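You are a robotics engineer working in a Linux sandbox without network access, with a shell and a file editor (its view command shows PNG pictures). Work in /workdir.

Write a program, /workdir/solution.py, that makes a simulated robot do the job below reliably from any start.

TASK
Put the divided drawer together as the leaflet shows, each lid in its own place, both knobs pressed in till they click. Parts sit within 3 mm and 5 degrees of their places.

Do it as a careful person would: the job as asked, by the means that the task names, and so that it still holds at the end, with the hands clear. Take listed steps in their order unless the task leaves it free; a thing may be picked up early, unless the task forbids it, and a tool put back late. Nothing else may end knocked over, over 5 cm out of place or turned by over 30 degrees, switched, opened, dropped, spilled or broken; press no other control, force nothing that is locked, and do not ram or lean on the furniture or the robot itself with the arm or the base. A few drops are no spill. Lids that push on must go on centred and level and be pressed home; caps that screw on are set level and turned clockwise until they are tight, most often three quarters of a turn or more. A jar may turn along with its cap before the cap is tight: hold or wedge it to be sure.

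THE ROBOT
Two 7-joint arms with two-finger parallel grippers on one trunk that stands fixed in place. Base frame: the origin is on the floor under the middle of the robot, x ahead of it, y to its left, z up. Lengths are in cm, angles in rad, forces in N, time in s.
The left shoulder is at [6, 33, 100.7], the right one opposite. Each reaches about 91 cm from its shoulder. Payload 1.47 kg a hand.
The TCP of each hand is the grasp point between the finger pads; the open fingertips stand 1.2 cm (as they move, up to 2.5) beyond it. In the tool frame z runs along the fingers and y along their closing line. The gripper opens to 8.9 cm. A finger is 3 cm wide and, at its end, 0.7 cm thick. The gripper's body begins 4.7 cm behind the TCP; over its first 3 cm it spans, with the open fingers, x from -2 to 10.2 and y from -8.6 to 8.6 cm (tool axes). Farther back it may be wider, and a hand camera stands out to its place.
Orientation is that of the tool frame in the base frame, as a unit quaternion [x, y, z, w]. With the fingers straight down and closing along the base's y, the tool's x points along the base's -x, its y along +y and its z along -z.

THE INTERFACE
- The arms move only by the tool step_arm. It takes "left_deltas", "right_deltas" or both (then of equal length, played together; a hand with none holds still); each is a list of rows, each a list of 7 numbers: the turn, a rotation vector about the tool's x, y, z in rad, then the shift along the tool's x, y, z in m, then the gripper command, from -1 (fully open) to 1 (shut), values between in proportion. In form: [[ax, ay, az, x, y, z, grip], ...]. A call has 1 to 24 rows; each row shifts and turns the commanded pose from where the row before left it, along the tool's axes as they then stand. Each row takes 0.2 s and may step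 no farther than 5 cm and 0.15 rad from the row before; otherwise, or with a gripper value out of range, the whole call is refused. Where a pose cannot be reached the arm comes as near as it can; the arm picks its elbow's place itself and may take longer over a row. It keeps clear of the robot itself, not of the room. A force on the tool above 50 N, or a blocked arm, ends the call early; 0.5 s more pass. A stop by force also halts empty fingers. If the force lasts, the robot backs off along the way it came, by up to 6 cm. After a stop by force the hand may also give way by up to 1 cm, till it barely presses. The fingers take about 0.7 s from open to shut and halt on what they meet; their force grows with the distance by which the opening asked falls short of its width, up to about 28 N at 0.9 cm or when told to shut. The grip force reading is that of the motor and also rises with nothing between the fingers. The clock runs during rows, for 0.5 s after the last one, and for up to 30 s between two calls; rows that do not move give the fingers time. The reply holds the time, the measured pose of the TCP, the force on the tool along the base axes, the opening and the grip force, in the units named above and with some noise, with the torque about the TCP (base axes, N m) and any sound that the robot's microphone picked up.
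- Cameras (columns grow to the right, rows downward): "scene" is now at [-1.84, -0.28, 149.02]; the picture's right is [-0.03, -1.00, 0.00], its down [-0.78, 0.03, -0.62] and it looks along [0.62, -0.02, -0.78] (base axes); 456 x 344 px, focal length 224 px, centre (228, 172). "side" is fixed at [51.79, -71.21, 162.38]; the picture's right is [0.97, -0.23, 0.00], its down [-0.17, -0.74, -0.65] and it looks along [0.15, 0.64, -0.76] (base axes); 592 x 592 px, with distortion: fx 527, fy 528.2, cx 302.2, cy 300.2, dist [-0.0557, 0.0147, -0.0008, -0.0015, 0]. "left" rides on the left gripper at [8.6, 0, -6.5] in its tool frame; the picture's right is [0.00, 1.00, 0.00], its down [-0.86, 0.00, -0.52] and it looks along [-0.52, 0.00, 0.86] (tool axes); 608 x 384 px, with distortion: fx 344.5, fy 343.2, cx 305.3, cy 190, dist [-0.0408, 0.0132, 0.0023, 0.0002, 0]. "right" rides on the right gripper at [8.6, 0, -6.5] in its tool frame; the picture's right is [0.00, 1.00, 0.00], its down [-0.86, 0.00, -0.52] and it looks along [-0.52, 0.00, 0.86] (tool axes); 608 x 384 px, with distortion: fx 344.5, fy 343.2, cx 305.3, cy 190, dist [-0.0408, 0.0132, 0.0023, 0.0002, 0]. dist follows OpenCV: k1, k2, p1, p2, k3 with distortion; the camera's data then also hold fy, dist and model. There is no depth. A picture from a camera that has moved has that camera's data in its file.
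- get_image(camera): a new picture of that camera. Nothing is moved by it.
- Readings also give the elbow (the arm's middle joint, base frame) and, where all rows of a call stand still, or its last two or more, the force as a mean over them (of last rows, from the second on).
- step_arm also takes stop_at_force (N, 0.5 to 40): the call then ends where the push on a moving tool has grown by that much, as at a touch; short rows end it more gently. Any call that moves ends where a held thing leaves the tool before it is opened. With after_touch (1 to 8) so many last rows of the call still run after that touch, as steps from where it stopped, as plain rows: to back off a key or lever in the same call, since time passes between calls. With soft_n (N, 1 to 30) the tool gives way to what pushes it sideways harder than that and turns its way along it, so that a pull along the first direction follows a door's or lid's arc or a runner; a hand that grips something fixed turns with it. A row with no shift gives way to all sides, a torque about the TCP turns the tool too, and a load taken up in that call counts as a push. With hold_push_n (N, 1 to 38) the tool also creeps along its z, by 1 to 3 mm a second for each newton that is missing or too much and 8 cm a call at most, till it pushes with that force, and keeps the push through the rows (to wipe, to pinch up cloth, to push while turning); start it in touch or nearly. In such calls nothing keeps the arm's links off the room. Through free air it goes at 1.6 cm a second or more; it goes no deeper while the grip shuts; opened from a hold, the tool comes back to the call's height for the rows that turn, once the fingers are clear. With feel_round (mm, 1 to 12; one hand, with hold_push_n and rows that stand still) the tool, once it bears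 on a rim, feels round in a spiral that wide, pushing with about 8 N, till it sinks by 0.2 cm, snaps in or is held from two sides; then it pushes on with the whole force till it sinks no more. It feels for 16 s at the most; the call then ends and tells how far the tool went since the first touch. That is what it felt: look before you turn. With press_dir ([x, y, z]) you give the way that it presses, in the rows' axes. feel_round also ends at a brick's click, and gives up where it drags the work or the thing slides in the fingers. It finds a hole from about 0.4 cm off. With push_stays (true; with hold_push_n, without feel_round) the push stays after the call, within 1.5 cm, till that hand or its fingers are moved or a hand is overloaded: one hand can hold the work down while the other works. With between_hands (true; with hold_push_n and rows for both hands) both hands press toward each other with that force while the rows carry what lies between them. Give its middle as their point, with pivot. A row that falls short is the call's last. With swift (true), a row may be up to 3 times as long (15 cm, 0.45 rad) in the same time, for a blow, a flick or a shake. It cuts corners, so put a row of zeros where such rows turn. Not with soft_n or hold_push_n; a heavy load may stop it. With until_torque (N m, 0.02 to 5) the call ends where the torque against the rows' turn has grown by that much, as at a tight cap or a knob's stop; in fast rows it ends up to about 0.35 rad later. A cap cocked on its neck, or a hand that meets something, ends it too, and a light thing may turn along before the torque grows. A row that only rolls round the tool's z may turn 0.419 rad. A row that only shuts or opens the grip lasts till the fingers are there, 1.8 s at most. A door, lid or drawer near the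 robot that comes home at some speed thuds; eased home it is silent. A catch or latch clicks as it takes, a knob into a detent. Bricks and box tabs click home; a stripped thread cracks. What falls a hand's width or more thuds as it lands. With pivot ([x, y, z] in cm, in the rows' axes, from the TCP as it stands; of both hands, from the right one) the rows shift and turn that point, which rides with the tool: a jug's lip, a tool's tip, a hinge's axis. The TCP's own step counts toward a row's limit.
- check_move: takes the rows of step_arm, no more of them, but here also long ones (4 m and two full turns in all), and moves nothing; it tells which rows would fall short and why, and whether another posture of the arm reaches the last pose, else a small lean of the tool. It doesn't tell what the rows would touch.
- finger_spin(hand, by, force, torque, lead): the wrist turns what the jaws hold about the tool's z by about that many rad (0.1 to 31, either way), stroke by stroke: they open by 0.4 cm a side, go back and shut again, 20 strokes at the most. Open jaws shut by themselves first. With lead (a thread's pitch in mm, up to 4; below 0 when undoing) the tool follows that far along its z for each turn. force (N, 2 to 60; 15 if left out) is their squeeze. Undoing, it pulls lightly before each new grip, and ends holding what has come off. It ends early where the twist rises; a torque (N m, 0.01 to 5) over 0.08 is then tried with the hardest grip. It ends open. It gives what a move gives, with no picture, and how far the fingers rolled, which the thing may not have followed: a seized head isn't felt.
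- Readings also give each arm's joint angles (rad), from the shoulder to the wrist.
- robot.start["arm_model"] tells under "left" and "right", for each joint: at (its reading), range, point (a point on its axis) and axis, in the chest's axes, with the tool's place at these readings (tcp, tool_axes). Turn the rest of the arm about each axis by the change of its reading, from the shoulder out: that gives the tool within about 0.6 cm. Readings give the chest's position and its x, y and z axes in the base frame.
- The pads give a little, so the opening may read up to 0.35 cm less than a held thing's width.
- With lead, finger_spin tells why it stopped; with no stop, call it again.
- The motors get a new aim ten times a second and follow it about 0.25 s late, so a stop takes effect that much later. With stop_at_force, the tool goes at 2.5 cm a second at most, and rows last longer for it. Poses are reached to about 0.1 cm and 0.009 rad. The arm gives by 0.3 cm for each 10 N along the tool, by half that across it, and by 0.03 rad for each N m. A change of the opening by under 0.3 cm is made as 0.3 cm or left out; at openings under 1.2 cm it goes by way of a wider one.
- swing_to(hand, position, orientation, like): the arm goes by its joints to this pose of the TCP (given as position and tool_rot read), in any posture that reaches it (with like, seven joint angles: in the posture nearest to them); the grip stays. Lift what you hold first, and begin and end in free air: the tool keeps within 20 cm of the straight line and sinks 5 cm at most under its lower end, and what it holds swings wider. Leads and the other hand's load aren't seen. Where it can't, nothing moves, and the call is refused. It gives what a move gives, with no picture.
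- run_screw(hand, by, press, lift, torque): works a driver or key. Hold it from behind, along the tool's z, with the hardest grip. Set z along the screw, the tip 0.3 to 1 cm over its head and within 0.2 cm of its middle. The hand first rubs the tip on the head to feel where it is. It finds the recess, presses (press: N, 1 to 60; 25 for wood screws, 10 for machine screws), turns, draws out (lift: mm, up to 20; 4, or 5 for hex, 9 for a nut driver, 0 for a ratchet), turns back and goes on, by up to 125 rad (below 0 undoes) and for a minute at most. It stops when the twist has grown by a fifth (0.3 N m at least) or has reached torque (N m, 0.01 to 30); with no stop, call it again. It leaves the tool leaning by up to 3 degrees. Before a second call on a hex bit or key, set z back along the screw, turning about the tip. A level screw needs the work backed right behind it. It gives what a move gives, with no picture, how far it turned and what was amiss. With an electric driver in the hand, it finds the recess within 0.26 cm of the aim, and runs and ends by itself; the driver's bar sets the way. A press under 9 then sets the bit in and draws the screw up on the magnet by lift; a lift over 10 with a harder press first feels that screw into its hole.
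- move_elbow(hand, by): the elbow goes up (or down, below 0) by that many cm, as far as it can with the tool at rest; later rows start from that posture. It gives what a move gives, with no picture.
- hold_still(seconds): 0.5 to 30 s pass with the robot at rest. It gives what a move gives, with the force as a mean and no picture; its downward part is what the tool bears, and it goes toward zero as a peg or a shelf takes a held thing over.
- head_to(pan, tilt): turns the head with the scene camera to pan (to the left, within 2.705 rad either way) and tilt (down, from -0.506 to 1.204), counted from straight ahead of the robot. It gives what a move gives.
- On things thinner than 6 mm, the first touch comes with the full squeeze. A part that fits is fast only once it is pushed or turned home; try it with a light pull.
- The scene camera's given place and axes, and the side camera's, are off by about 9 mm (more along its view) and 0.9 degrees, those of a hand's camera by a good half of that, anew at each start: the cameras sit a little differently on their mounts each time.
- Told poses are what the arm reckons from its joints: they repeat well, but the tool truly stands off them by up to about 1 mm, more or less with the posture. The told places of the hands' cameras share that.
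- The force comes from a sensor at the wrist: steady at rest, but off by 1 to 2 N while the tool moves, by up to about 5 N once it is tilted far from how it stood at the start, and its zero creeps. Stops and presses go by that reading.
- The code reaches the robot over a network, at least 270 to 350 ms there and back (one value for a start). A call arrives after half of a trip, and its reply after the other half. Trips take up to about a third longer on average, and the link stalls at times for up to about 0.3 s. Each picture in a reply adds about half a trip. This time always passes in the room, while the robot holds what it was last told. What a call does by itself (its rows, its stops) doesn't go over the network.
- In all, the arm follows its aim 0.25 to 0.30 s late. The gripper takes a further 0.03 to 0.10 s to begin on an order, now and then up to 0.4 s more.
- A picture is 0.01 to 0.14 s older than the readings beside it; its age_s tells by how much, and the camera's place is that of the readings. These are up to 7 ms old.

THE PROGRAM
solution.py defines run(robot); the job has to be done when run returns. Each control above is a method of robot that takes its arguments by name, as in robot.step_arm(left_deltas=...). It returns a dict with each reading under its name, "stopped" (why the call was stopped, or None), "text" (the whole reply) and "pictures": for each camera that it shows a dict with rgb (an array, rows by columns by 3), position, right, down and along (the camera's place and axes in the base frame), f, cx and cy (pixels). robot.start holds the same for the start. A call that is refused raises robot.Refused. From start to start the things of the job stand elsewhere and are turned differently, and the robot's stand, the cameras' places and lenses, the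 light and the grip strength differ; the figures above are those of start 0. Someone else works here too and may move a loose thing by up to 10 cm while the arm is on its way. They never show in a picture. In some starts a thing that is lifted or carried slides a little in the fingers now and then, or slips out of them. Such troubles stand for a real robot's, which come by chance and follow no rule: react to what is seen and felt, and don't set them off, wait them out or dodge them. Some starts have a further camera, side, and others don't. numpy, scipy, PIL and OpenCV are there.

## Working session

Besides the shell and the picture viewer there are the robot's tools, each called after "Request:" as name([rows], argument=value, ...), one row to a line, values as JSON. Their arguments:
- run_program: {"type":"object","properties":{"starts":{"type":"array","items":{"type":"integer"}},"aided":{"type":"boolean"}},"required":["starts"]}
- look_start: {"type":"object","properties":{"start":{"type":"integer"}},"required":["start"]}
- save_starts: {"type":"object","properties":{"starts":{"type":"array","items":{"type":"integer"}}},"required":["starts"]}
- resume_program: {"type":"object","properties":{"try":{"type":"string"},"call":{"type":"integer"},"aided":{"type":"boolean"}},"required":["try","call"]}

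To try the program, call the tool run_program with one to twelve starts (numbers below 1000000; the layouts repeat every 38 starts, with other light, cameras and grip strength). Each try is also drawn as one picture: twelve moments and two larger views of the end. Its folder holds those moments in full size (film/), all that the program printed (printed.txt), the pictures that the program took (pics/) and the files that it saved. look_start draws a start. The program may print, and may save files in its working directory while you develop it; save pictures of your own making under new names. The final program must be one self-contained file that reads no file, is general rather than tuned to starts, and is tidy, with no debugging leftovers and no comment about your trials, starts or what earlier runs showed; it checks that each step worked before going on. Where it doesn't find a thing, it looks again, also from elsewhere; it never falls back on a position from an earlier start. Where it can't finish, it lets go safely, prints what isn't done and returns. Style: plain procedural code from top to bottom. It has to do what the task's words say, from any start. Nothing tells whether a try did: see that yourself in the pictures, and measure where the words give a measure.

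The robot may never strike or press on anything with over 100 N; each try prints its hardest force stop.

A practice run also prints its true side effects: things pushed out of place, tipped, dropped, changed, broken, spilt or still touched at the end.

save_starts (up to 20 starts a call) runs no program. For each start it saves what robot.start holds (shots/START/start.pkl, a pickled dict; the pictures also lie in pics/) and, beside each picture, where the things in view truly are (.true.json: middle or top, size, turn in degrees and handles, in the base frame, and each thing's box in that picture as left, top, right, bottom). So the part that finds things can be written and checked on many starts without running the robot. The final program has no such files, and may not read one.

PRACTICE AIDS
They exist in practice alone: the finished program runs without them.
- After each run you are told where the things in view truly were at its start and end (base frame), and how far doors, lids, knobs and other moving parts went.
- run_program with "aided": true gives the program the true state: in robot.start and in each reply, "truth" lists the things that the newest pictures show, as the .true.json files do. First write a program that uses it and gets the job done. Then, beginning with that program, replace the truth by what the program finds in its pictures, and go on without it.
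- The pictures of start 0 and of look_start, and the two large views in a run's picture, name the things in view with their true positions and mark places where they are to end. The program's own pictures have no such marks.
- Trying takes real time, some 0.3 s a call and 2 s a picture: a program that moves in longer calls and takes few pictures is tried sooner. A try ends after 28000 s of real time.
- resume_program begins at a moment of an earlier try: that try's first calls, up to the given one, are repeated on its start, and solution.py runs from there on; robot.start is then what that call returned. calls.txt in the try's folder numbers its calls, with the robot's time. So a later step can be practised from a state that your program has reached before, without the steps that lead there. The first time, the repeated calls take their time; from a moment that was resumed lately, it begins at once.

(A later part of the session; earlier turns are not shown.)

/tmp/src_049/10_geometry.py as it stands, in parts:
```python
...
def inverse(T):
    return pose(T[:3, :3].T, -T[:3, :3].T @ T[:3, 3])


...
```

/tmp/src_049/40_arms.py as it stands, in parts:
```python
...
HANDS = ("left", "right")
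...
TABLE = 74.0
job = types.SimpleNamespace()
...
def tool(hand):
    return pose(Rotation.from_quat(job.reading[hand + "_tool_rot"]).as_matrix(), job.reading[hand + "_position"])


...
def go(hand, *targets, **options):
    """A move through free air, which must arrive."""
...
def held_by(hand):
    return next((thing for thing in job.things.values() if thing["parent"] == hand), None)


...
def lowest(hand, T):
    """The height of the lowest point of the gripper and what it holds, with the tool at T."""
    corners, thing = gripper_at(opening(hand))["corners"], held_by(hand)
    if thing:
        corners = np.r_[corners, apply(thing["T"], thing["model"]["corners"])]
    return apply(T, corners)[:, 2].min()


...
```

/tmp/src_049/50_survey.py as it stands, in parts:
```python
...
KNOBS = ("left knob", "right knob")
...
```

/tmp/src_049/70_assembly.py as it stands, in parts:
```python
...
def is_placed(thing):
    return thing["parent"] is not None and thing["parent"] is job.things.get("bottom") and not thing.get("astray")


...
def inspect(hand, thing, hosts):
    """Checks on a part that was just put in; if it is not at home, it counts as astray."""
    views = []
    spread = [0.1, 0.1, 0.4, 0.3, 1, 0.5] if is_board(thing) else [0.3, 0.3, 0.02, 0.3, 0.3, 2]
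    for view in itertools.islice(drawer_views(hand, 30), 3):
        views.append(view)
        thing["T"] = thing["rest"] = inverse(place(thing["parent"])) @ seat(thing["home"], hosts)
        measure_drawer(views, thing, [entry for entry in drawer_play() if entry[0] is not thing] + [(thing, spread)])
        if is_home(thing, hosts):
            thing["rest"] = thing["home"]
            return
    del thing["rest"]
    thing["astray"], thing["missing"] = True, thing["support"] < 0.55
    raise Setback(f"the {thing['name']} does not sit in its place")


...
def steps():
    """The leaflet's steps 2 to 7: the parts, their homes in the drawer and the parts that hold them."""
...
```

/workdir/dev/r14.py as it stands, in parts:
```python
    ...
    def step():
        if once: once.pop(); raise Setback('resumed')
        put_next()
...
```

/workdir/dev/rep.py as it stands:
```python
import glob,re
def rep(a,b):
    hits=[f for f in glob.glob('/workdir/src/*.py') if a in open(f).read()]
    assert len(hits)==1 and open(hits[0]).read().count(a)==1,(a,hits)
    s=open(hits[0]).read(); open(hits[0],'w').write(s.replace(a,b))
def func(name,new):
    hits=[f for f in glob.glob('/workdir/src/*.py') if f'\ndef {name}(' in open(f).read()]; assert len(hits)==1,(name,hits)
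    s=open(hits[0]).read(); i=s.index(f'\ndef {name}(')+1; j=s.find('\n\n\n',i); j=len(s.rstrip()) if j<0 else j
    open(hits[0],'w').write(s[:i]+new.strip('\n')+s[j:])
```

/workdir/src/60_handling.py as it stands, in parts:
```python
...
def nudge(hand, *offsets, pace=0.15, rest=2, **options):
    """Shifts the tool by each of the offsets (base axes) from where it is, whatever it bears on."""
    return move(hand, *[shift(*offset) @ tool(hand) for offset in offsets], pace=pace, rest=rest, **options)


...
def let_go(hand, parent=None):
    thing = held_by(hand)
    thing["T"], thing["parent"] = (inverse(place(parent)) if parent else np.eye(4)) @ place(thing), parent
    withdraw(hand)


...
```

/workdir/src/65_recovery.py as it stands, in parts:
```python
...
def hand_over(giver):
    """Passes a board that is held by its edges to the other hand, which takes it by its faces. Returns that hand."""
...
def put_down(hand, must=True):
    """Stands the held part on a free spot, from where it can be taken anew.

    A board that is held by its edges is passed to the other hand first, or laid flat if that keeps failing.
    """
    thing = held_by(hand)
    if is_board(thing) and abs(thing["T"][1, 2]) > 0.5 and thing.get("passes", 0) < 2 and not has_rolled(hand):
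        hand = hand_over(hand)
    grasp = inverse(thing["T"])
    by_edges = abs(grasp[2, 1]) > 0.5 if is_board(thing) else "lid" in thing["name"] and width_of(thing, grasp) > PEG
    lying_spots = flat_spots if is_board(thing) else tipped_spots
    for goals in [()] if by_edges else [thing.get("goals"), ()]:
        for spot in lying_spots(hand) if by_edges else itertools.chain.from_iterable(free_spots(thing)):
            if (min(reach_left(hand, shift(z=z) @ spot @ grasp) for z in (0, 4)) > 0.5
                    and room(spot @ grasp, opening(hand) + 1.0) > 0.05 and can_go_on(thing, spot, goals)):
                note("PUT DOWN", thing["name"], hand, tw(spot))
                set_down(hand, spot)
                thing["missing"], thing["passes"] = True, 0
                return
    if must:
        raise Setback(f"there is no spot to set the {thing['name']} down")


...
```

Request:
resume_program(try="049_start488", call=109)

```text
start 488: the program ran to its end; ended at 323 s after 14 calls; force stops 0; side effects: drawer left is still touched; picture: runs/051_start488/film.png
truly, at the start (base frame, cm): drawer bottom middle [68.2, 5.3, 74.5], turned 79.0 degrees; left drawer side middle [72.7, 23.5, 78.1], turned -90.0 degrees; right drawer side middle [75.7, -21.5, 78.1], turned -90.0 degrees; drawer back middle [72.0, 37.0, 77.6], turned 0.0 degrees; oak drawer front middle [72.0, 42.0, 78.1], turned 0.0 degrees; long divider middle [72.0, 32.5, 76.6], turned 0.0 degrees; long divider middle [72.0, 28.0, 76.6], turned 0.0 degrees; short divider middle [75.0, -26.0, 76.6], turned 0.0 degrees; short divider middle [75.0, -30.5, 76.6], turned 0.0 degrees; short divider middle [75.0, -35.0, 76.6], turned 0.0 degrees; short divider middle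 [75.0, -39.5, 76.6], turned 0.0 degrees; walnut lid middle [63.0, -47.7, 75.3], turned -83.0 degrees; maple lid middle [72.3, -14.3, 75.3], turned -21.0 degrees; cherry lid middle [59.0, -25.8, 75.3], turned 40.0 degrees; walnut knob middle [58.1, -12.9, 76.9], turned -90.0 degrees; walnut knob middle [58.1, -18.1, 76.9], turned -90.0 degrees
truly, at the end (base frame, cm): drawer bottom middle [64.0, 4.8, 74.5], turned 89.0 degrees; left drawer side middle [66.2, 41.2, 86.5], turned -168.0 degrees; right drawer side middle [75.7, -21.5, 78.1], turned -90.0 degrees; drawer back middle [72.0, 37.0, 77.6], turned 0.0 degrees; oak drawer front middle [72.0, 42.0, 78.1], turned 0.0 degrees; long divider middle [72.0, 32.5, 76.6], turned 0.0 degrees; long divider middle [72.0, 28.0, 76.6], turned 0.0 degrees; short divider middle [75.0, -26.0, 76.6], turned 0.0 degrees; short divider middle [75.0, -30.5, 76.6], turned 0.0 degrees; short divider middle [75.0, -35.0, 76.6], turned 0.0 degrees; short divider middle [75.0, -39.5, 76.6], turned 0.0 degrees; walnut lid middle [63.0, -47.7, 75.3], turned -83.0 degrees; maple lid middle [72.3, -14.3, 75.3], turned -21.0 degrees; cherry lid middle [59.0, -25.8, 75.3], turned 40.0 degrees; walnut knob middle [58.1, -12.9, 76.9], turned -90.0 degrees; walnut knob middle [58.1, -18.1, 76.9], turned -90.0 degrees
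```

Request:
resume_program(try="049_start485", call=261)

```text
start 485: the program ran to its end; ended at 725 s after 52 calls; force stops 0; side effects: drawer front is still touched; picture: runs/052_start485/film.png
truly, at the start (base frame, cm): drawer bottom middle [62.0, 5.4, 74.5], turned 121.0 degrees; left drawer side middle [67.7, 28.5, 78.1], turned -90.0 degrees; right drawer side middle [70.7, -16.5, 78.1], turned -90.0 degrees; drawer back middle [67.0, 42.0, 77.6], turned 0.0 degrees; oak drawer front middle [67.0, 47.0, 78.1], turned 0.0 degrees; long divider middle [67.0, 37.5, 76.6], turned 0.0 degrees; long divider middle [67.0, 33.0, 76.6], turned 0.0 degrees; short divider middle [70.0, -21.0, 76.6], turned 0.0 degrees; short divider middle [70.0, -25.5, 76.6], turned 0.0 degrees; short divider middle [70.0, -30.0, 76.6], turned 0.0 degrees; short divider middle [70.0, -34.5, 76.6], turned 0.0 degrees; walnut lid middle [52.9, -46.7, 75.3], turned -57.0 degrees; maple lid middle [78.1, -43.3, 75.3], turned -112.0 degrees; cherry lid middle [55.7, -22.9, 75.3], turned 160.0 degrees; walnut knob middle [53.1, -7.9, 76.9], turned -90.0 degrees; walnut knob middle [53.1, -13.1, 76.9], turned -90.0 degrees
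truly, at the end (base frame, cm): drawer bottom middle [58.5, 10.1, 74.5], turned 91.0 degrees; left drawer side middle [58.4, 23.3, 77.5], turned -89.0 degrees; right drawer side middle [58.6, -3.3, 77.5], turned -89.0 degrees; drawer back middle [65.8, 10.0, 78.0], turned -89.0 degrees; oak drawer front middle [57.9, 46.2, 87.0], turned 0.0 degrees; long divider middle [67.0, 37.5, 76.6], turned 0.0 degrees; long divider middle [67.0, 33.0, 76.6], turned 0.0 degrees; short divider middle [70.0, -21.0, 76.6], turned 0.0 degrees; short divider middle [70.0, -25.5, 76.6], turned 0.0 degrees; short divider middle [70.0, -30.0, 76.6], turned 0.0 degrees; short divider middle [70.0, -34.5, 76.6], turned 0.0 degrees; walnut lid middle [52.9, -46.7, 75.3], turned -57.0 degrees; maple lid middle [78.1, -43.3, 75.3], turned -112.0 degrees; cherry lid middle [55.7, -22.9, 75.3], turned 160.0 degrees; walnut knob middle [53.1, -7.9, 76.9], turned -90.0 degrees; walnut knob middle [53.1, -13.1, 76.9], turned -90.0 degrees
```

```bash
cd /workdir; for r in 051_start488 052_start485; do cut -c1-150 runs/$r/log.txt | grep -v "fallen?" | head -14; done; grep -h "HAND OVER" -A3 runs/04[5-9]*/log.txt | grep -c SETBACK
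```

```text
[109] SETBACK there is no spot to set the left side down
[111] SETBACK there is no spot to set the left side down
[113] SETBACK there is no spot to set the left side down
[115] SETBACK there is no spot to set the left side down
[117] SETBACK there is no spot to set the left side down
[119] SETBACK there is no spot to set the left side down
[121] SETBACK there is no spot to set the left side down
[123] SETBACK there is no spot to set the left side down
[123] GAVE UP there is no spot to set the left side down
[261] SETBACK there is no spot to set the front down
[265] find drawer 0.861 [-0.085  0.057 -0.054  0.079 -0.068  0.105] 0.751
[265] SETBACK there is no spot to set the front down
[273] find drawer 0.836 [-0.033 -0.032 -0.155  0.014 -0.065 -0.161] 0.811
[273] SETBACK there is no spot to set the front down
[281] find drawer 0.802 [-0.054  0.001 -0.165 -0.005  0.001 -0.015] 0.811
[281] SETBACK there is no spot to set the front down
[289] find drawer 0.806 [ 0.075  0.025 -0.068  0.035 -0.132  0.023] 0.8
[289] SETBACK there is no spot to set the front down
[297] find drawer 0.821 [-0.049 -0.052 -0.16  -0.036 -0.07  -0.017] 0.808
[297] SETBACK there is no spot to set the front down
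[305] find drawer 0.793 [-0.031  0.01  -0.163 -0.029 -0.019 -0.004] 0.815
[305] SETBACK there is no spot to set the front down
[313] find drawer 0.828 [ 0.057  0.036 -0.114  0.001 -0.083  0.016] 0.825
11
```

```bash
cd /workdir; grep "HAND OVER" -A3 runs/04[5-9]*/log.txt | grep SETBACK | grep -v 481 | cut -c1-150; cat > /tmp/e2.py <<'EOF'
exec(open('/workdir/dev/rep.py').read())
rep('''        hand = hand_over(hand)
    grasp = inverse(thing["T"])
''','''        hand = hand_over(hand)
    grasp, thing["passes"] = inverse(thing["T"]), 0
''')
rep('''                thing["missing"], thing["passes"] = True, 0
''','''                thing["missing"] = True
''')
func('give_up','''def let_down():
    """Lowers what the hands still hold till something bears it, and lets it go."""
    for hand in HANDS:
        if held_by(hand):
            nudge(hand, [0, 0, TABLE - 0.5 - lowest(hand, tool(hand))], pace=0.3, rest=0, stop_at_force=6)
            let_go(hand)


def give_up(trouble):
    """Tells what is not done, puts down what the hands hold and parks them."""
    names = [name for step in steps() for name in step[0]] + list(KNOBS)
    done = [name for name, part in job.things.items() if is_placed(part) and (name not in KNOBS or "clicked" in part)]
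    print(f"Not finished: {trouble}. Not in place:", ", ".join(name for name in names if name not in done) or "nothing")
    for action in (back_off, clear_hands, back_off, let_down, back_off):
        try:
            action()
        except (Setback, job.robot.Refused) as setback:
            print(f"While the hands were being cleared: {setback}.")
''')
EOF
python3 /tmp/e2.py; dev/build.sh dev/r15.py; cat src/70_assembly.py
```

```text
runs/047_start470/log.txt-[172] SETBACK the left arm was stopped: stopped in row 9 (left hand): the held thing left the tool; the commanded pose is no
runs/047_start476/log.txt-[580] SETBACK the right arm was stopped: stopped in row 15 (right hand): the held thing left the tool; the commanded pose is
runs/048_start526/log.txt-[213] SETBACK the fingers met something at the back
runs/049_start483/log.txt-[743] SETBACK the right arm was stopped: stopped in row 6 (right hand): the held thing left the tool; the commanded pose is 
UNDEFINED k in top
smoke ok
# ---------------------------------------------------------------- measuring the drawer
# A part that is in the drawer rides on the bottom, and has its "home" in the bottom's frame.

SIDES, ENDS = ("left side", "right side"), ("front", "back")
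CLEAR = WALL_TOP + 1.6
RIMS = dict(back=[WALL_TOP], front=[TAIL_TOP, FLOOR], long=[WALL_TOP],
            short=[WALL_TOP, FLOOR + DIVIDER_HEIGHT, FLOOR + DIVIDER_HEIGHT / 2])
TAIL_HEIGHTS = dict(back=[0.35, 0.12, -0.01, -0.14, -0.27, -0.4, -0.53], front=[0.24, 0.1, -0.03, -0.16, -0.29, -0.42])
TAIL_AIMS = dict(
    back=[(0.1, 0), (0.24, 0), (0, 0), (0.1, 0.15), (0.1, -0.15), (0.36, 0), (-0.12, 0), (0.24, 0.15), (0.24, -0.15)],
    front=[(0, -0.05), (-0.13, -0.05), (0.13, -0.05), (0, 0.1), (-0.13, 0.1), (0.13, 0.1), (-0.26, 0.1), (0.26, 0.1)])


def drawer_parts():
    return [job.things["bottom"]] + riders(job.things["bottom"])


def is_placed(thing):
    return thing["parent"] is not None and thing["parent"] is job.things.get("bottom") and not thing.get("astray")


def seat(home, host_names):
    """Where a part belongs, going by the parts that are to hold it."""
    hosts = [job.things[name] for name in host_names]
    if len(hosts) == 1:
        return place(hosts[0]) @ inverse(hosts[0]["home"]) @ home
    spots = [[apply(inverse(host["home"]), home[:3, 3])[0], 0, host["model"]["high"][2]] for host in hosts]
    meant = np.array([apply(host["home"], spot) for host, spot in zip(hosts, spots)])
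    found = np.array([apply(place(host), spot) for host, spot in zip(hosts, spots)])
    angles = [np.degrees(np.arctan2(*(pair[1] - pair[0])[1::-1])) for pair in (meant, found)]
    return shift(*found.mean(0)) @ turn(z=angles[1] - angles[0]) @ shift(*-meant.mean(0)) @ home


def drawer_play():
    bottom, *parts = drawer_parts()
    bottom["rest"] = level(bottom["T"], TABLE)
    joints = [(part, [0.12, 0.12, 0.02, 0.15, 0.05, 0.4]) for part in parts]
    return [(bottom, [0.5, 0.5, 0.15, 0.15, 0.15, 1.5])] + joints


def drawer_support():
    parts = drawer_parts()
    return sum(part["support"] * part["seen"] for part in parts) / (sum(part["seen"] for part in parts) + 10)


def drawer_views(hand, away):
    """Looks at the drawer from one side after the other."""
    centre = apply(job.things["bottom"]["T"], [MIDDLE, 0, 4])
    for yaw, lean in ((0, -15), (50, 5), (-50, -20), (0, 15)):
        yield from look_at(hand, centre, away, bearing(hand, centre) / 2 + yaw, lean)


def find_drawer():
    """Finds the drawer anew by the tops of its boards, in case it has been shifted."""
    bottom, *parts = drawer_parts()
    last, boards = level(bottom["T"], TABLE), [part for part in parts if is_board(part)]
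    outlines = [face_outline(board["model"], board["T"], 8) for board in boards[:6]]
    outlines += [face_outline(bottom["model"])] * (len(boards) < 3)
    for view in drawer_views(nearer_hand(last[:3, 3]), 38):
        spots, yaws = around(last[:3, 3], 11, TABLE, 0.3), heading(last) + np.arange(-18, 19, 1.5)
        for _, bottom["T"] in search(view, outlines, spots, yaws, count=2):
            refine([view], drawer_parts(), drawer_play(), (6, 4, 3, 2))
            note("find drawer", _, tw(inverse(last) @ bottom["T"]), drawer_support())
            if drawer_support() > (0.55 if distance(bottom["T"], last) < 1 else 0.7):
                return
        bottom["T"] = last
    raise Setback("the drawer was not found")


def measure_drawer(views, thing, free):
    """Fits the drawer and the part that goes into it. A front that misses a tail may have shoved a side along."""
    targets = [part for part in drawer_parts() if part is not thing] + [thing]
    refine(views, targets, free, (9, 5, 3, 2))
    for side in [job.things[name] for name in SIDES if thing["name"] == "front"]:
        copies = [body(side["name"], side["model"], side["T"] @ shift(x), side["parent"])
                  for x in np.arange(-1.5, 1.6, 0.25)]
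        for copy in copies:
            fit(views, [copy], [copy] + others(side), [(copy, [0.2, 0.05, 0.02, 0.1, 0.05, 0.3])], (4, 2))
        best = max(copies, key=lambda copy: copy["detail"])
        if best["detail"] > side["detail"] + 0.12 and distance(best["T"], side["T"]) > 0.3:
            note("SHOVED", side["name"], tw(side["T"]), tw(best["T"]), side["detail"], best["detail"])
            side["T"] = side["rest"] = best["T"]
            refine(views, targets, free, (4, 3, 2))


def sighting_pose(hand, target, spot):
    """A pose over the drawer, turned like the target, from which the camera sees the spot past the held part."""
    aside = np.sign(target[:3, 1] @ (SHOULDERS[hand] - target[:3, 3]))
    T = lifted(hand, target, CLEAR)
    eye, ray = apply(T, CAMERA_MOUNT[:3, 3]), T[:3, :3] @ [-0.4, -0.3 * aside, 1]
    T = shift(*(spot - eye - ray * (spot - eye)[2] / ray[2])) @ T
    T[0, 3] = max(T[0, 3], min(target[0, 3], job.things["holder"]["T"][0, 3] - 2))
    return lifted(hand, T, CLEAR)


def sight(hand, goal, spots):
    """Measures the drawer and the held part together, with the tool turned as it will be at the goal.

    Most errors of the camera and the arm then cancel.
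    """
    thing, views = held_by(hand), []
    spots = sorted(apply(goal, spots), key=lambda spot: np.linalg.norm(spot - tool(hand)[:3, 3]))
    for _ in range(8):
        travel(hand, sighting_pose(hand, goal @ inverse(thing["T"]), spots[len(views)]), CLEAR, rest=3)
        views.append(look(hand))
        if follow_slide(views[-1], thing):
            views = []
        if len(views) == len(spots):
            break
    else:
        raise Setback(f"the {thing['name']} keeps sliding in the fingers")
    before = [part["T"] for part in drawer_parts() + [thing]]  #dev
    free = [(thing, play_of(thing)), (job.mounts[hand], [0.003] * 3 + [0.005, 0.005, 0.1])]
    measure_drawer(views, thing, drawer_play() + free)
    note("  sight", drawer_support(), tw(inverse(before[0]) @ drawer_parts()[0]["T"]), "held", tw(inverse(before[-1]) @ thing["T"]), thing["support"])
    if drawer_support() < (0.55 if len(drawer_parts()) > 1 else 0.38):
        raise Setback("the drawer is not where it was")


def is_home(thing, hosts):
    """Whether each end of the thing's top was seen at its place, going by the nearest part that holds it."""
    low, high = thing["model"]["low"], thing["model"]["high"]
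    allowed = [0.9 if "knob" in thing["name"] else 0.3 if thing["name"] == "back" else 0.5, 0.45, 0.3]
    offsets = []
    for end in np.array([[low[0], 0, high[2]], [high[0], 0, high[2]]]):
        host = min(hosts, key=lambda name: np.linalg.norm(job.things[name]["home"][:3, 3] - apply(thing["home"], end)))
        offsets.append(apply(inverse(seat(thing["home"], [host])) @ place(thing), end) - end)
    note("  inspect", thing["name"], np.round(offsets[0], 2), np.round(offsets[1], 2), thing["support"], thing["seen"], drawer_support(), tw(job.things["bottom"]["T"])[[0, 1, 5]])
    return thing["support"] > 0.55 and (np.abs(offsets) < allowed).all()


def inspect(hand, thing, hosts):
    """Checks on a part that was just put in; if it is not at home, it counts as astray."""
    views = []
    spread = [0.1, 0.1, 0.4, 0.3, 1, 0.5] if is_board(thing) else [0.3, 0.3, 0.02, 0.3, 0.3, 2]
    for view in itertools.islice(drawer_views(hand, 30), 3):
        views.append(view)
        thing["T"] = thing["rest"] = inverse(place(thing["parent"])) @ seat(thing["home"], hosts)
        measure_drawer(views, thing, [entry for entry in drawer_play() if entry[0] is not thing] + [(thing, spread)])
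        if is_home(thing, hosts):
            thing["rest"] = thing["home"]
            return
    del thing["rest"]
    thing["astray"], thing["missing"] = True, thing["support"] < 0.55
    raise Setback(f"the {thing['name']} does not sit in its place")


# ---------------------------------------------------------------- closing the joints

def load(hand):
    """The force and the torque (N cm) on the tool, along the base's axes."""
    return np.r_[force(hand), 100 * np.array(job.reading[hand + "_wrist_torque"])]


def hover(hand, goal):
    """Brings the held part to the goal in free air, and makes sure that it has not slid on the way."""
    thing = held_by(hand)
    if is_board(thing):
        travel(hand, lifted(hand, goal @ inverse(thing["T"]), CLEAR), CLEAR)
        follow_slide(look(hand), thing)
    for _ in range(3):
        travel(hand, goal @ inverse(thing["T"]), CLEAR, rest=3)
        if not follow_slide(look(hand), thing):
            return
    raise Setback(f"the {thing['name']} keeps sliding in the fingers")


def slide_on(hand, goal):
    """Stands a side on the table next to the bottom and slides its groove over the bottom's tongue."""
    thing = held_by(hand)
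    inward = -np.sign(thing["home"][1, 3]) * goal[:3, 1] * [1, 1, 0]
    goal = goal @ shift(x=-0.12)
    hover(hand, shift(*(-0.9 * inward + [0, 0, 1.0])) @ goal)
    target = goal @ inverse(thing["T"])
    if not touch(hand, [0, 0, -1.9], 7) or tool(hand)[2, 3] - target[2, 3] > 0.8:
        raise Setback(f"the {thing['name']} does not stand on the table")
    note("  on table", tw(inverse(target) @ tool(hand)), load(hand))
    nudge(hand, 1.2 * inward, 0.93 * inward, pace=0.12)
    note("  slid", tw(inverse(target) @ tool(hand)), load(hand))


def sweep(hand, goal, push, tries):
    """Rubs a board that rests on a rim to and fro, across and then along, so that it drops in.

    If it bears on one end only, that end is swung about the other one.
    """
    start, half, width = tool(hand), held_by(hand)["model"]["high"][0], 0.24 + 0.07 * tries
    bears = apply(inverse(goal), start[:3, 3])[0] - push[3:] @ goal[:3, 1] / max(push[2], 1.0)
    note("    bears", bears)
    if abs(bears) > 0.45 * half:
        pivot = goal @ shift(x=-np.sign(bears) * half)
        across = [pivot @ turn(z=np.degrees(side * width / (2 * half))) @ inverse(pivot) @ start for side in (1, -1)]
    else:
        across = [shift(*(side * width * goal[:3, 1])) @ start for side in (1, -1)]
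    along = [shift(*(side * width * goal[:3, 0])) @ start for side in (1, -1)]
    if tries % 3 == 2:
        way = [start, across[0], along[0], across[1], along[1], across[0], start]
    else:
        way = [start, across[0], start, across[1], start, along[0], start, along[1], start]
    play(hand, [between(a, b, share) for a, b in zip(way, way[1:]) for share in (0.5, 1)], rest=3)


def end_toward(thing, side):
    return np.sign(apply(inverse(thing["home"]), side["home"][:3, 3])[0])


def start_tail(hand, goal, side, free):
    """Starts the dovetail that joins the held board to one side.

    The loose side would follow any rubbing along the board, so a tail that catches is lifted and aimed anew.
    """
    thing = held_by(hand)
    name, end = thing["name"], end_toward(thing, side)
    shoulder = np.array([end * INNER_WIDTH / 2, 0, 0])
    mouth = apply(seat(thing["home"], [side["name"]]), shoulder + [0, 0, RIMS[name][0] - thing["home"][2, 3]])
    along, across = -end * goal[:3, 0], goal[:3, 1]

    def caught():
        push = load(hand) - free
        note("  tail", side["name"], apply(inverse(goal), apply(place(thing), shoulder)) - apply(inverse(goal), mouth), push)
        return -end * push[3:] @ across > 13

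    for inward, aside in TAIL_AIMS[name]:
        for height in TAIL_HEIGHTS[name]:
            aim = mouth + inward * along + aside * across + [0, 0, height]
            nudge(hand, aim - apply(place(thing), shoulder), rest=3)
            if height < 0.2 and caught():
                if name == "front":
                    break
                nudge(hand, 0.22 * across, -0.22 * across, [0, 0, 0], pace=0.11, rest=3)
                if caught():
                    break
        else:
            return
        nudge(hand, [0, 0, 0.3], rest=0)
    raise Setback(f"the {name} does not join the {side['name']}")


def start_tails(hand, goal):
    """Slants the back or the front, so that its dovetails enter one after the other. Returns the load in free air.

    The front then draws the sides along, till it stands square and just clear of the bottom's edge.
    """
    thing = held_by(hand)
    sides = sorted((job.things[name] for name in SIDES),
                   key=lambda side: -abs(apply(side["T"], [thing["home"][0, 3], 0, 0])[1]))
    if thing["name"] == "back":
        hover(hand, goal @ shift(z=WALL_TOP - FLOOR + 1.3) @ turn(y=2.2 * end_toward(thing, sides[0])))
        free = load(hand)
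    else:
        slanted = goal @ shift(0, -0.25, TAIL_TOP + 0.52) @ turn(y=1.2 * end_toward(thing, sides[0]))
        hover(hand, shift(z=1.3) @ slanted)
        free = load(hand)
        go(hand, slanted @ inverse(thing["T"]), pace=0.2, rest=3, stop_at_force=6)
    for side in sides:
        start_tail(hand, goal, side, free)
    if thing["name"] == "front":
        square = level(seat(thing["home"], ["bottom"]), goal[2, 3])
        goal = square @ shift(y=min(-0.1, apply(inverse(square), goal[:3, 3])[1]))
        for part in riders(job.things["bottom"]):
            part["T"] = part["rest"] = part["home"]
    here = inverse(goal) @ place(thing)
    move(hand, goal @ shift(here[0, 3] / 2, 0, here[2, 3]) @ inverse(thing["T"]), pace=0.1, rest=3)
    return free


def slide_down(hand, goal):
    """Lowers a board into its grooves, in short steps where its foot passes a rim.

    A few newtons on one end would turn a long board in the fingers, so each step is felt at rest.
    """
    thing = held_by(hand)
    rises = [rim - thing["home"][2, 3] for rim in RIMS[thing["name"].split()[0]]]
    if thing["name"] in ENDS:
        free = start_tails(hand, goal)
    else:
        hover(hand, shift(z=rises[0] + 0.8) @ goal)
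        free = load(hand)
    note("  over", tw(inverse(goal) @ place(thing)))
    stuck_at, tries = np.inf, 0
    for _ in range(80):
        height, push = place(thing)[2, 3] - goal[2, 3], load(hand) - free
        if push[2] > 2 or np.linalg.norm(push[3:5]) > 14: note("  step", tw(inverse(goal) @ place(thing)), push)  #dev
        if push[2] < 3.5 and np.linalg.norm(push[3:5]) < 17:
            rise = max([rise for rise in rises if rise < height + 0.5] + [0])
            if height > rise + 1.1:
                if touch(hand, [0, 0, rise + 0.7 - height], 5, pace=0.25):
                    rises.append(place(thing)[2, 3] - goal[2, 3])
                play(hand, [], rest=2)
            else:
                nudge(hand, [0, 0, -0.17], rest=3)
            continue
        tries, stuck_at = tries + 1 if stuck_at - height < 0.3 else 0, height
        if height < 0.3 or height < 0.85 and tries == 2:
            return
        if tries == 6:
            break
        if tries == 0 and follow_slide(look(hand), thing):
            nudge(hand, [0, 0, 0.3], rest=3)
            continue
        if thing["name"] == "front" and abs(height - FLOOR) < 0.3:
            nudge(hand, [0, 0, 0.25], [0, 0, 0.25] - 0.18 * goal[:3, 1], rest=3)
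        else:
            sweep(hand, goal, push, tries)
    raise Setback(f"the {thing['name']} does not go down its grooves")


def set_lid(hand, goal):
    """Lowers a lid into its cell. If it lands on the middle lid's edge, it is shifted away from that."""
    thing = held_by(hand)
    away = np.sign(thing["home"][1, 3]) * job.things["bottom"]["T"][:3, 1] * [1, 1, 0]
    hover(hand, shift(*(0.06 * away + [0, 0, 1.6])) @ goal)
    for _ in range(3):
        landed = touch(hand, [0, 0, goal[2, 3] - 0.7 - place(thing)[2, 3]], 5)
        follow_slide(look(hand), thing)
        note("  lid", tw(inverse(goal) @ place(thing)), load(hand))
        if landed and place(thing)[2, 3] < goal[2, 3] + 0.3:
            return
        nudge(hand, [0, 0, 0.5], 0.13 * away + [0, 0, 0.5])
    raise Setback(f"the {thing['name']} does not go into its cell")


def push_drawer_back(behind):
    """Pushes the drawer by its front till that stands so far behind the knobs' holder, to make room for the knobs.

    That also brings the front up against the bottom.
    """
    bottom, front = job.things["bottom"], job.things["front"]
    goal = job.things["holder"]["T"][0, 3] + behind
    for _ in range(7):
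        way = goal - place(front)[0, 3]
        if way < 1.5:
            return
        start = pinch(4.5, apply(place(front), [0, -FRONT_WALL / 2 - 2.8, 3.3]), heading(bottom["T"]), 12)
        hand = nearer_hand(start[:3, 3])
        set_opening(hand, 4.5)
        travel(hand, start, rest=0)
        nudge(hand, [way + 1.3, 0, 0], pace=0.4, stop_at_force=15)
        bottom["T"] = shift(x=tool(hand)[0, 3] - start[0, 3] - 1.3) @ bottom["T"]
        nudge(hand, [-1.5, 0, 0], [-1.5, 0, 6], pace=0.8, rest=0)
        set_opening(hand, OPEN)
        find_drawer()
    raise Setback("the drawer does not slide back")


def set_knob(hand, goal):
    """Feels a knob's peg into its hole in short steps, since a few newtons push the drawer away.

    Where the peg catches, it is aimed anew the way that the hole's rim pushes it.
    """
    knob = held_by(hand)

    def feel(*aim):
        move(hand, goal @ shift(*aim) @ inverse(knob["T"]), pace=0.2, rest=3)
        return force(hand) @ goal[:3, :3]

    hover(hand, goal @ shift(-2.0))
    depth, end, aim = -1.5, -0.55, np.array([0, 0.07])
    free, blind = feel(depth, *aim), [(0, 0.15), (0, -0.3), (0.15, 0.15), (-0.3, 0), (0.15, 0.15)]
    while depth < end and blind:
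        depth += 0.2
        push = feel(depth, *aim) - free
        note("  knob", depth, aim, tw(inverse(goal) @ place(knob))[:3], push)
        if -push[0] > 1.6:
            guide = np.linalg.norm(push[1:])
            aim = aim + (0.11 * push[1:] / guide if guide > 0.9 else blind[0])
            depth, end, blind = depth - 0.2, max(end, depth + 0.3), blind[1:]
            feel(depth - 0.05, *aim)
        else:
            aim = aim + 0.03 * push[1:]
    grasped = depth >= end and (feel(depth, aim[0] - 0.23, aim[1]) - feel(depth, aim[0] + 0.23, aim[1]))[1]
    note("  wiggle", grasped)
    if grasped < 1.4:
        nudge(hand, -2.2 * goal[:3, 0], pace=0.3, rest=0)
        raise Setback(f"the {knob['name']} misses its hole")
    feel(depth + 0.75, *aim)
    note("  pushed", force(hand) @ goal[:3, :3] - free)
    job.things["bottom"]["T"] = shift(*((depth + 0.8) * goal[:3, 0])) @ job.things["bottom"]["T"]


def press_knob(knob):
    """Squeezes a knob till it clicks, with one finger on its head and the other inside the drawer.

    The fingers close a little behind its middle, so that they never draw the front off the bottom.
    """
    span = KNOB_COLLAR - KNOB_END + FRONT_WALL
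    tips = apply(seat(knob["home"], ["front"]), [KNOB_END + span / 2 + 0.25, 0, -1.0])
    yaw = heading(job.things["bottom"]["T"])
    hand, target = max(((hand, pinch(span, tips, yaw + side)) for hand in free_hands() for side in (90, -90)),
                       key=lambda option: min(reach_left(*option), 8) + (option[0] == job.busy))
    set_opening(hand, span + 2.6)
    travel(hand, target)
    heard = []
    for width in (span + 0.8, span + 0.3, 0):
        set_opening(hand, width)
        heard.append(job.reading.get("heard"))
        play(hand, [], rest=3)
        heard.append(job.reading.get("heard"))
        note("  squeeze", width, opening(hand), job.reading[hand + "_grasp_force"], force(hand), str(heard))
    set_opening(hand, span + 1.4)
    nudge(hand, [0, 0, 6], pace=1, rest=0)
    set_opening(hand, OPEN)
    if not any(sound in str(heard) for sound in ("snap", "click")):
        raise Setback(f"the {knob['name']} has not clicked")


# ---------------------------------------------------------------- putting the parts in

def steps():
    """The leaflet's steps 2 to 7: the parts, their homes in the drawer and the parts that hold them."""
    yield ["left side"], [shift(MIDDLE, (INNER_WIDTH + WALL) / 2)], ["bottom"]
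    yield ["right side"], [shift(MIDDLE, -(INNER_WIDTH + WALL) / 2)], ["bottom"]
    yield ["back"], [shift(MIDDLE + (INNER_DEPTH + WALL) / 2, 0, FLOOR) @ turn(z=90)], SIDES
    yield ["front"], [shift(MIDDLE - (INNER_DEPTH + FRONT_WALL) / 2) @ turn(z=-90)], SIDES
    yield (["long divider 1", "long divider 2"],
           [shift(MIDDLE + x, 0, FLOOR) @ turn(z=yaw) for x in ROWS for yaw in (90, -90)], SIDES)
    for k, y in enumerate(COLUMNS[::-1]):
        yield [f"short divider {k + 1}"], [shift(MIDDLE, y, FLOOR) @ turn(z=yaw) for yaw in (0, 180)], ENDS
    for name, y in (("maple lid", 0), ("walnut lid", PITCH), ("cherry lid", -PITCH)):
        cell = shift(MIDDLE, y, FLOOR + DIVIDER_HEIGHT - LID_PLUG)
        yield [name], [cell @ turn(z=yaw) for yaw in range(0, 360, 90)], SIDES


def fetch(things, homes, hosts):
    """Takes the handiest of the parts, and gives it the handiest of the homes that are still free."""
    taken = [part["home"] for part in drawer_parts() if is_placed(part)]
    homes = [home for home in homes if all(distance(home, other) > 1 for other in taken)]
    goals = [seat(home, hosts) for home in homes]
    strays = [thing for thing in things if thing.get("astray") or thing.get("missing") or thing["parent"] is None]
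    things = strays or things
    for thing in things:
        thing["goals"] = goals
        find_part(thing)
    for _ in range(2):
        plans = [(plan, thing) for thing in things for plan in [plan_grasp(thing, goals, 7)] if plan]
        if plans:
            break
        if "knob" in things[0]["name"]:
            push_drawer_back(10)
            raise Setback(f"there is no room at the {things[0]['name']}")
        set_aside(things[0], goals)
    if not plans:
        raise Setback(f"the {things[0]['name']} is out of reach")
    (_, hand, grasp, goal), thing = min(plans, key=lambda entry: entry[0][0])
    thing["home"] = next(home for home, other in zip(homes, goals) if other is goal)
    note("PUT", thing["name"], hand, _, tw(grasp), tw(thing["home"]))
    if job.busy == hand:
        park(hand)
    take(hand, thing, grasp)
    thing["ready"] = True
    return thing


def put_in(names, homes, hosts):
    """Puts one of the named parts in its place and returns it. It may be in a hand from an earlier try."""
    clear_hands(names)
    things = [job.things[name] for name in names if not is_placed(job.things[name])]
    thing = next((thing for thing in things if thing["parent"] in HANDS), None) or fetch(things, homes, hosts)
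    hand, name, low, high = thing["parent"], thing["name"], thing["model"]["low"], thing["model"]["high"]
    if "side" in name:
        spots, close = [[0, 0, FLOOR]], slide_on
    elif "lid" in name:
        spots, close = [[0, 0, 0]], set_lid
    elif "knob" in name:
        spots, close = [[KNOB_TIP, 0, WALL_TOP - HOLE_HEIGHT]], set_knob
    else:
        spots, close = [[low[0], 0, high[2]], [high[0], 0, high[2]]], slide_down
    sight(hand, seat(thing["home"], hosts), spots)
    thing["ready"] = "knob" in name
    close(hand, seat(thing["home"], hosts))
    let_go(hand, job.things["bottom"])
    inspect(hand, thing, hosts)
    return thing


def open_steps():
    return [step for step in steps() if not all(is_placed(job.things[name]) for name in step[0])]


def put_next():
    put_in(*open_steps()[0])
```

Request:
resume_program(try="049_start486", call=640)

```text
start 486: the program ran to its end; ended at 1680 s after 113 calls; force stops 0; side effects: none; picture: runs/053_start486/film.png
truly, at the start (base frame, cm): drawer bottom middle [60.6, 2.1, 74.5], turned -174.0 degrees; left drawer side middle [67.7, 18.5, 78.1], turned -90.0 degrees; right drawer side middle [70.7, -26.5, 78.1], turned -90.0 degrees; drawer back middle [67.0, 32.0, 77.6], turned 0.0 degrees; oak drawer front middle [67.0, 37.0, 78.1], turned 0.0 degrees; long divider middle [67.0, 27.5, 76.6], turned 0.0 degrees; long divider middle [67.0, 23.0, 76.6], turned 0.0 degrees; short divider middle [70.0, -31.0, 76.6], turned 0.0 degrees; short divider middle [70.0, -35.5, 76.6], turned 0.0 degrees; short divider middle [70.0, -40.0, 76.6], turned 0.0 degrees; short divider middle [70.0, -44.5, 76.6], turned 0.0 degrees; walnut lid middle [56.7, -34.8, 75.3], turned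 -61.0 degrees; maple lid middle [65.3, -18.1, 75.3], turned 164.0 degrees; cherry lid middle [75.1, -19.3, 75.3], turned 21.0 degrees; walnut knob middle [53.1, -17.9, 76.9], turned -90.0 degrees; walnut knob middle [53.1, -23.1, 76.9], turned -90.0 degrees
truly, at the end (base frame, cm): drawer bottom middle [58.6, 0.6, 74.5], turned 92.0 degrees; left drawer side middle [58.3, 13.9, 77.5], turned -88.0 degrees; right drawer side middle [58.9, -12.7, 77.5], turned -88.0 degrees; drawer back middle [65.9, 0.8, 78.0], turned -89.0 degrees; oak drawer front middle [49.5, 0.3, 77.5], turned -89.0 degrees; long divider middle [60.4, 0.7, 77.0], turned -89.0 degrees; long divider middle [55.2, 0.5, 77.0], turned -89.0 degrees; short divider middle [57.7, 8.4, 77.0], turned 2.0 degrees; short divider middle [57.8, 3.2, 77.0], turned 2.0 degrees; short divider middle [57.9, -2.0, 77.0], turned -178.0 degrees; short divider middle [70.0, -44.5, 76.6], turned 0.0 degrees; walnut lid middle [56.7, -34.8, 75.3], turned -61.0 degrees; maple lid middle [58.6, 44.1, 75.3], turned -90.0 degrees; cherry lid middle [75.2, -19.1, 75.3], turned 21.0 degrees; walnut knob middle [53.1, -17.9, 76.9], turned -90.0 degrees; walnut knob middle [53.1, -23.1, 76.9], turned -90.0 degrees
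```

```bash
cd /workdir; python3 dev/final.py; awk 'length>120{print FILENAME": "FNR": "length}' solution.py; wc -l solution.py; grep -nE "note\(|#dev|checkpoint|DEV" solution.py | head; python3 -m pyflakes solution.py 2>&1 | head; cp -r src /tmp/src_054; cp solution.py /tmp/final_054.py
```

```text
unused globals ['run']
shadows in rotation {'k'}
shadows in match {'k'}
shadows in match_rows {'k'}
shadows in fit {'k'}
shadows in search {'k'}
shadows in line {'k'}
UNDEFINED in move {'rest', 'pace'}
UNDEFINED in nudge {'rest', 'pace'}
shadows in fresh_edges {'k'}
shadows in stroke_kernel {'k'}
shadows in outline_scores {'k'}
shadows in likely_poses {'k'}
shadows in find_peg {'k'}
shadows in poses_under {'k'}
shadows in steps {'k'}
2536 lines; longest 120 ; over 125: 0 ; over 120: 0
2535 solution.py
python3.13: No module named pyflakes
```

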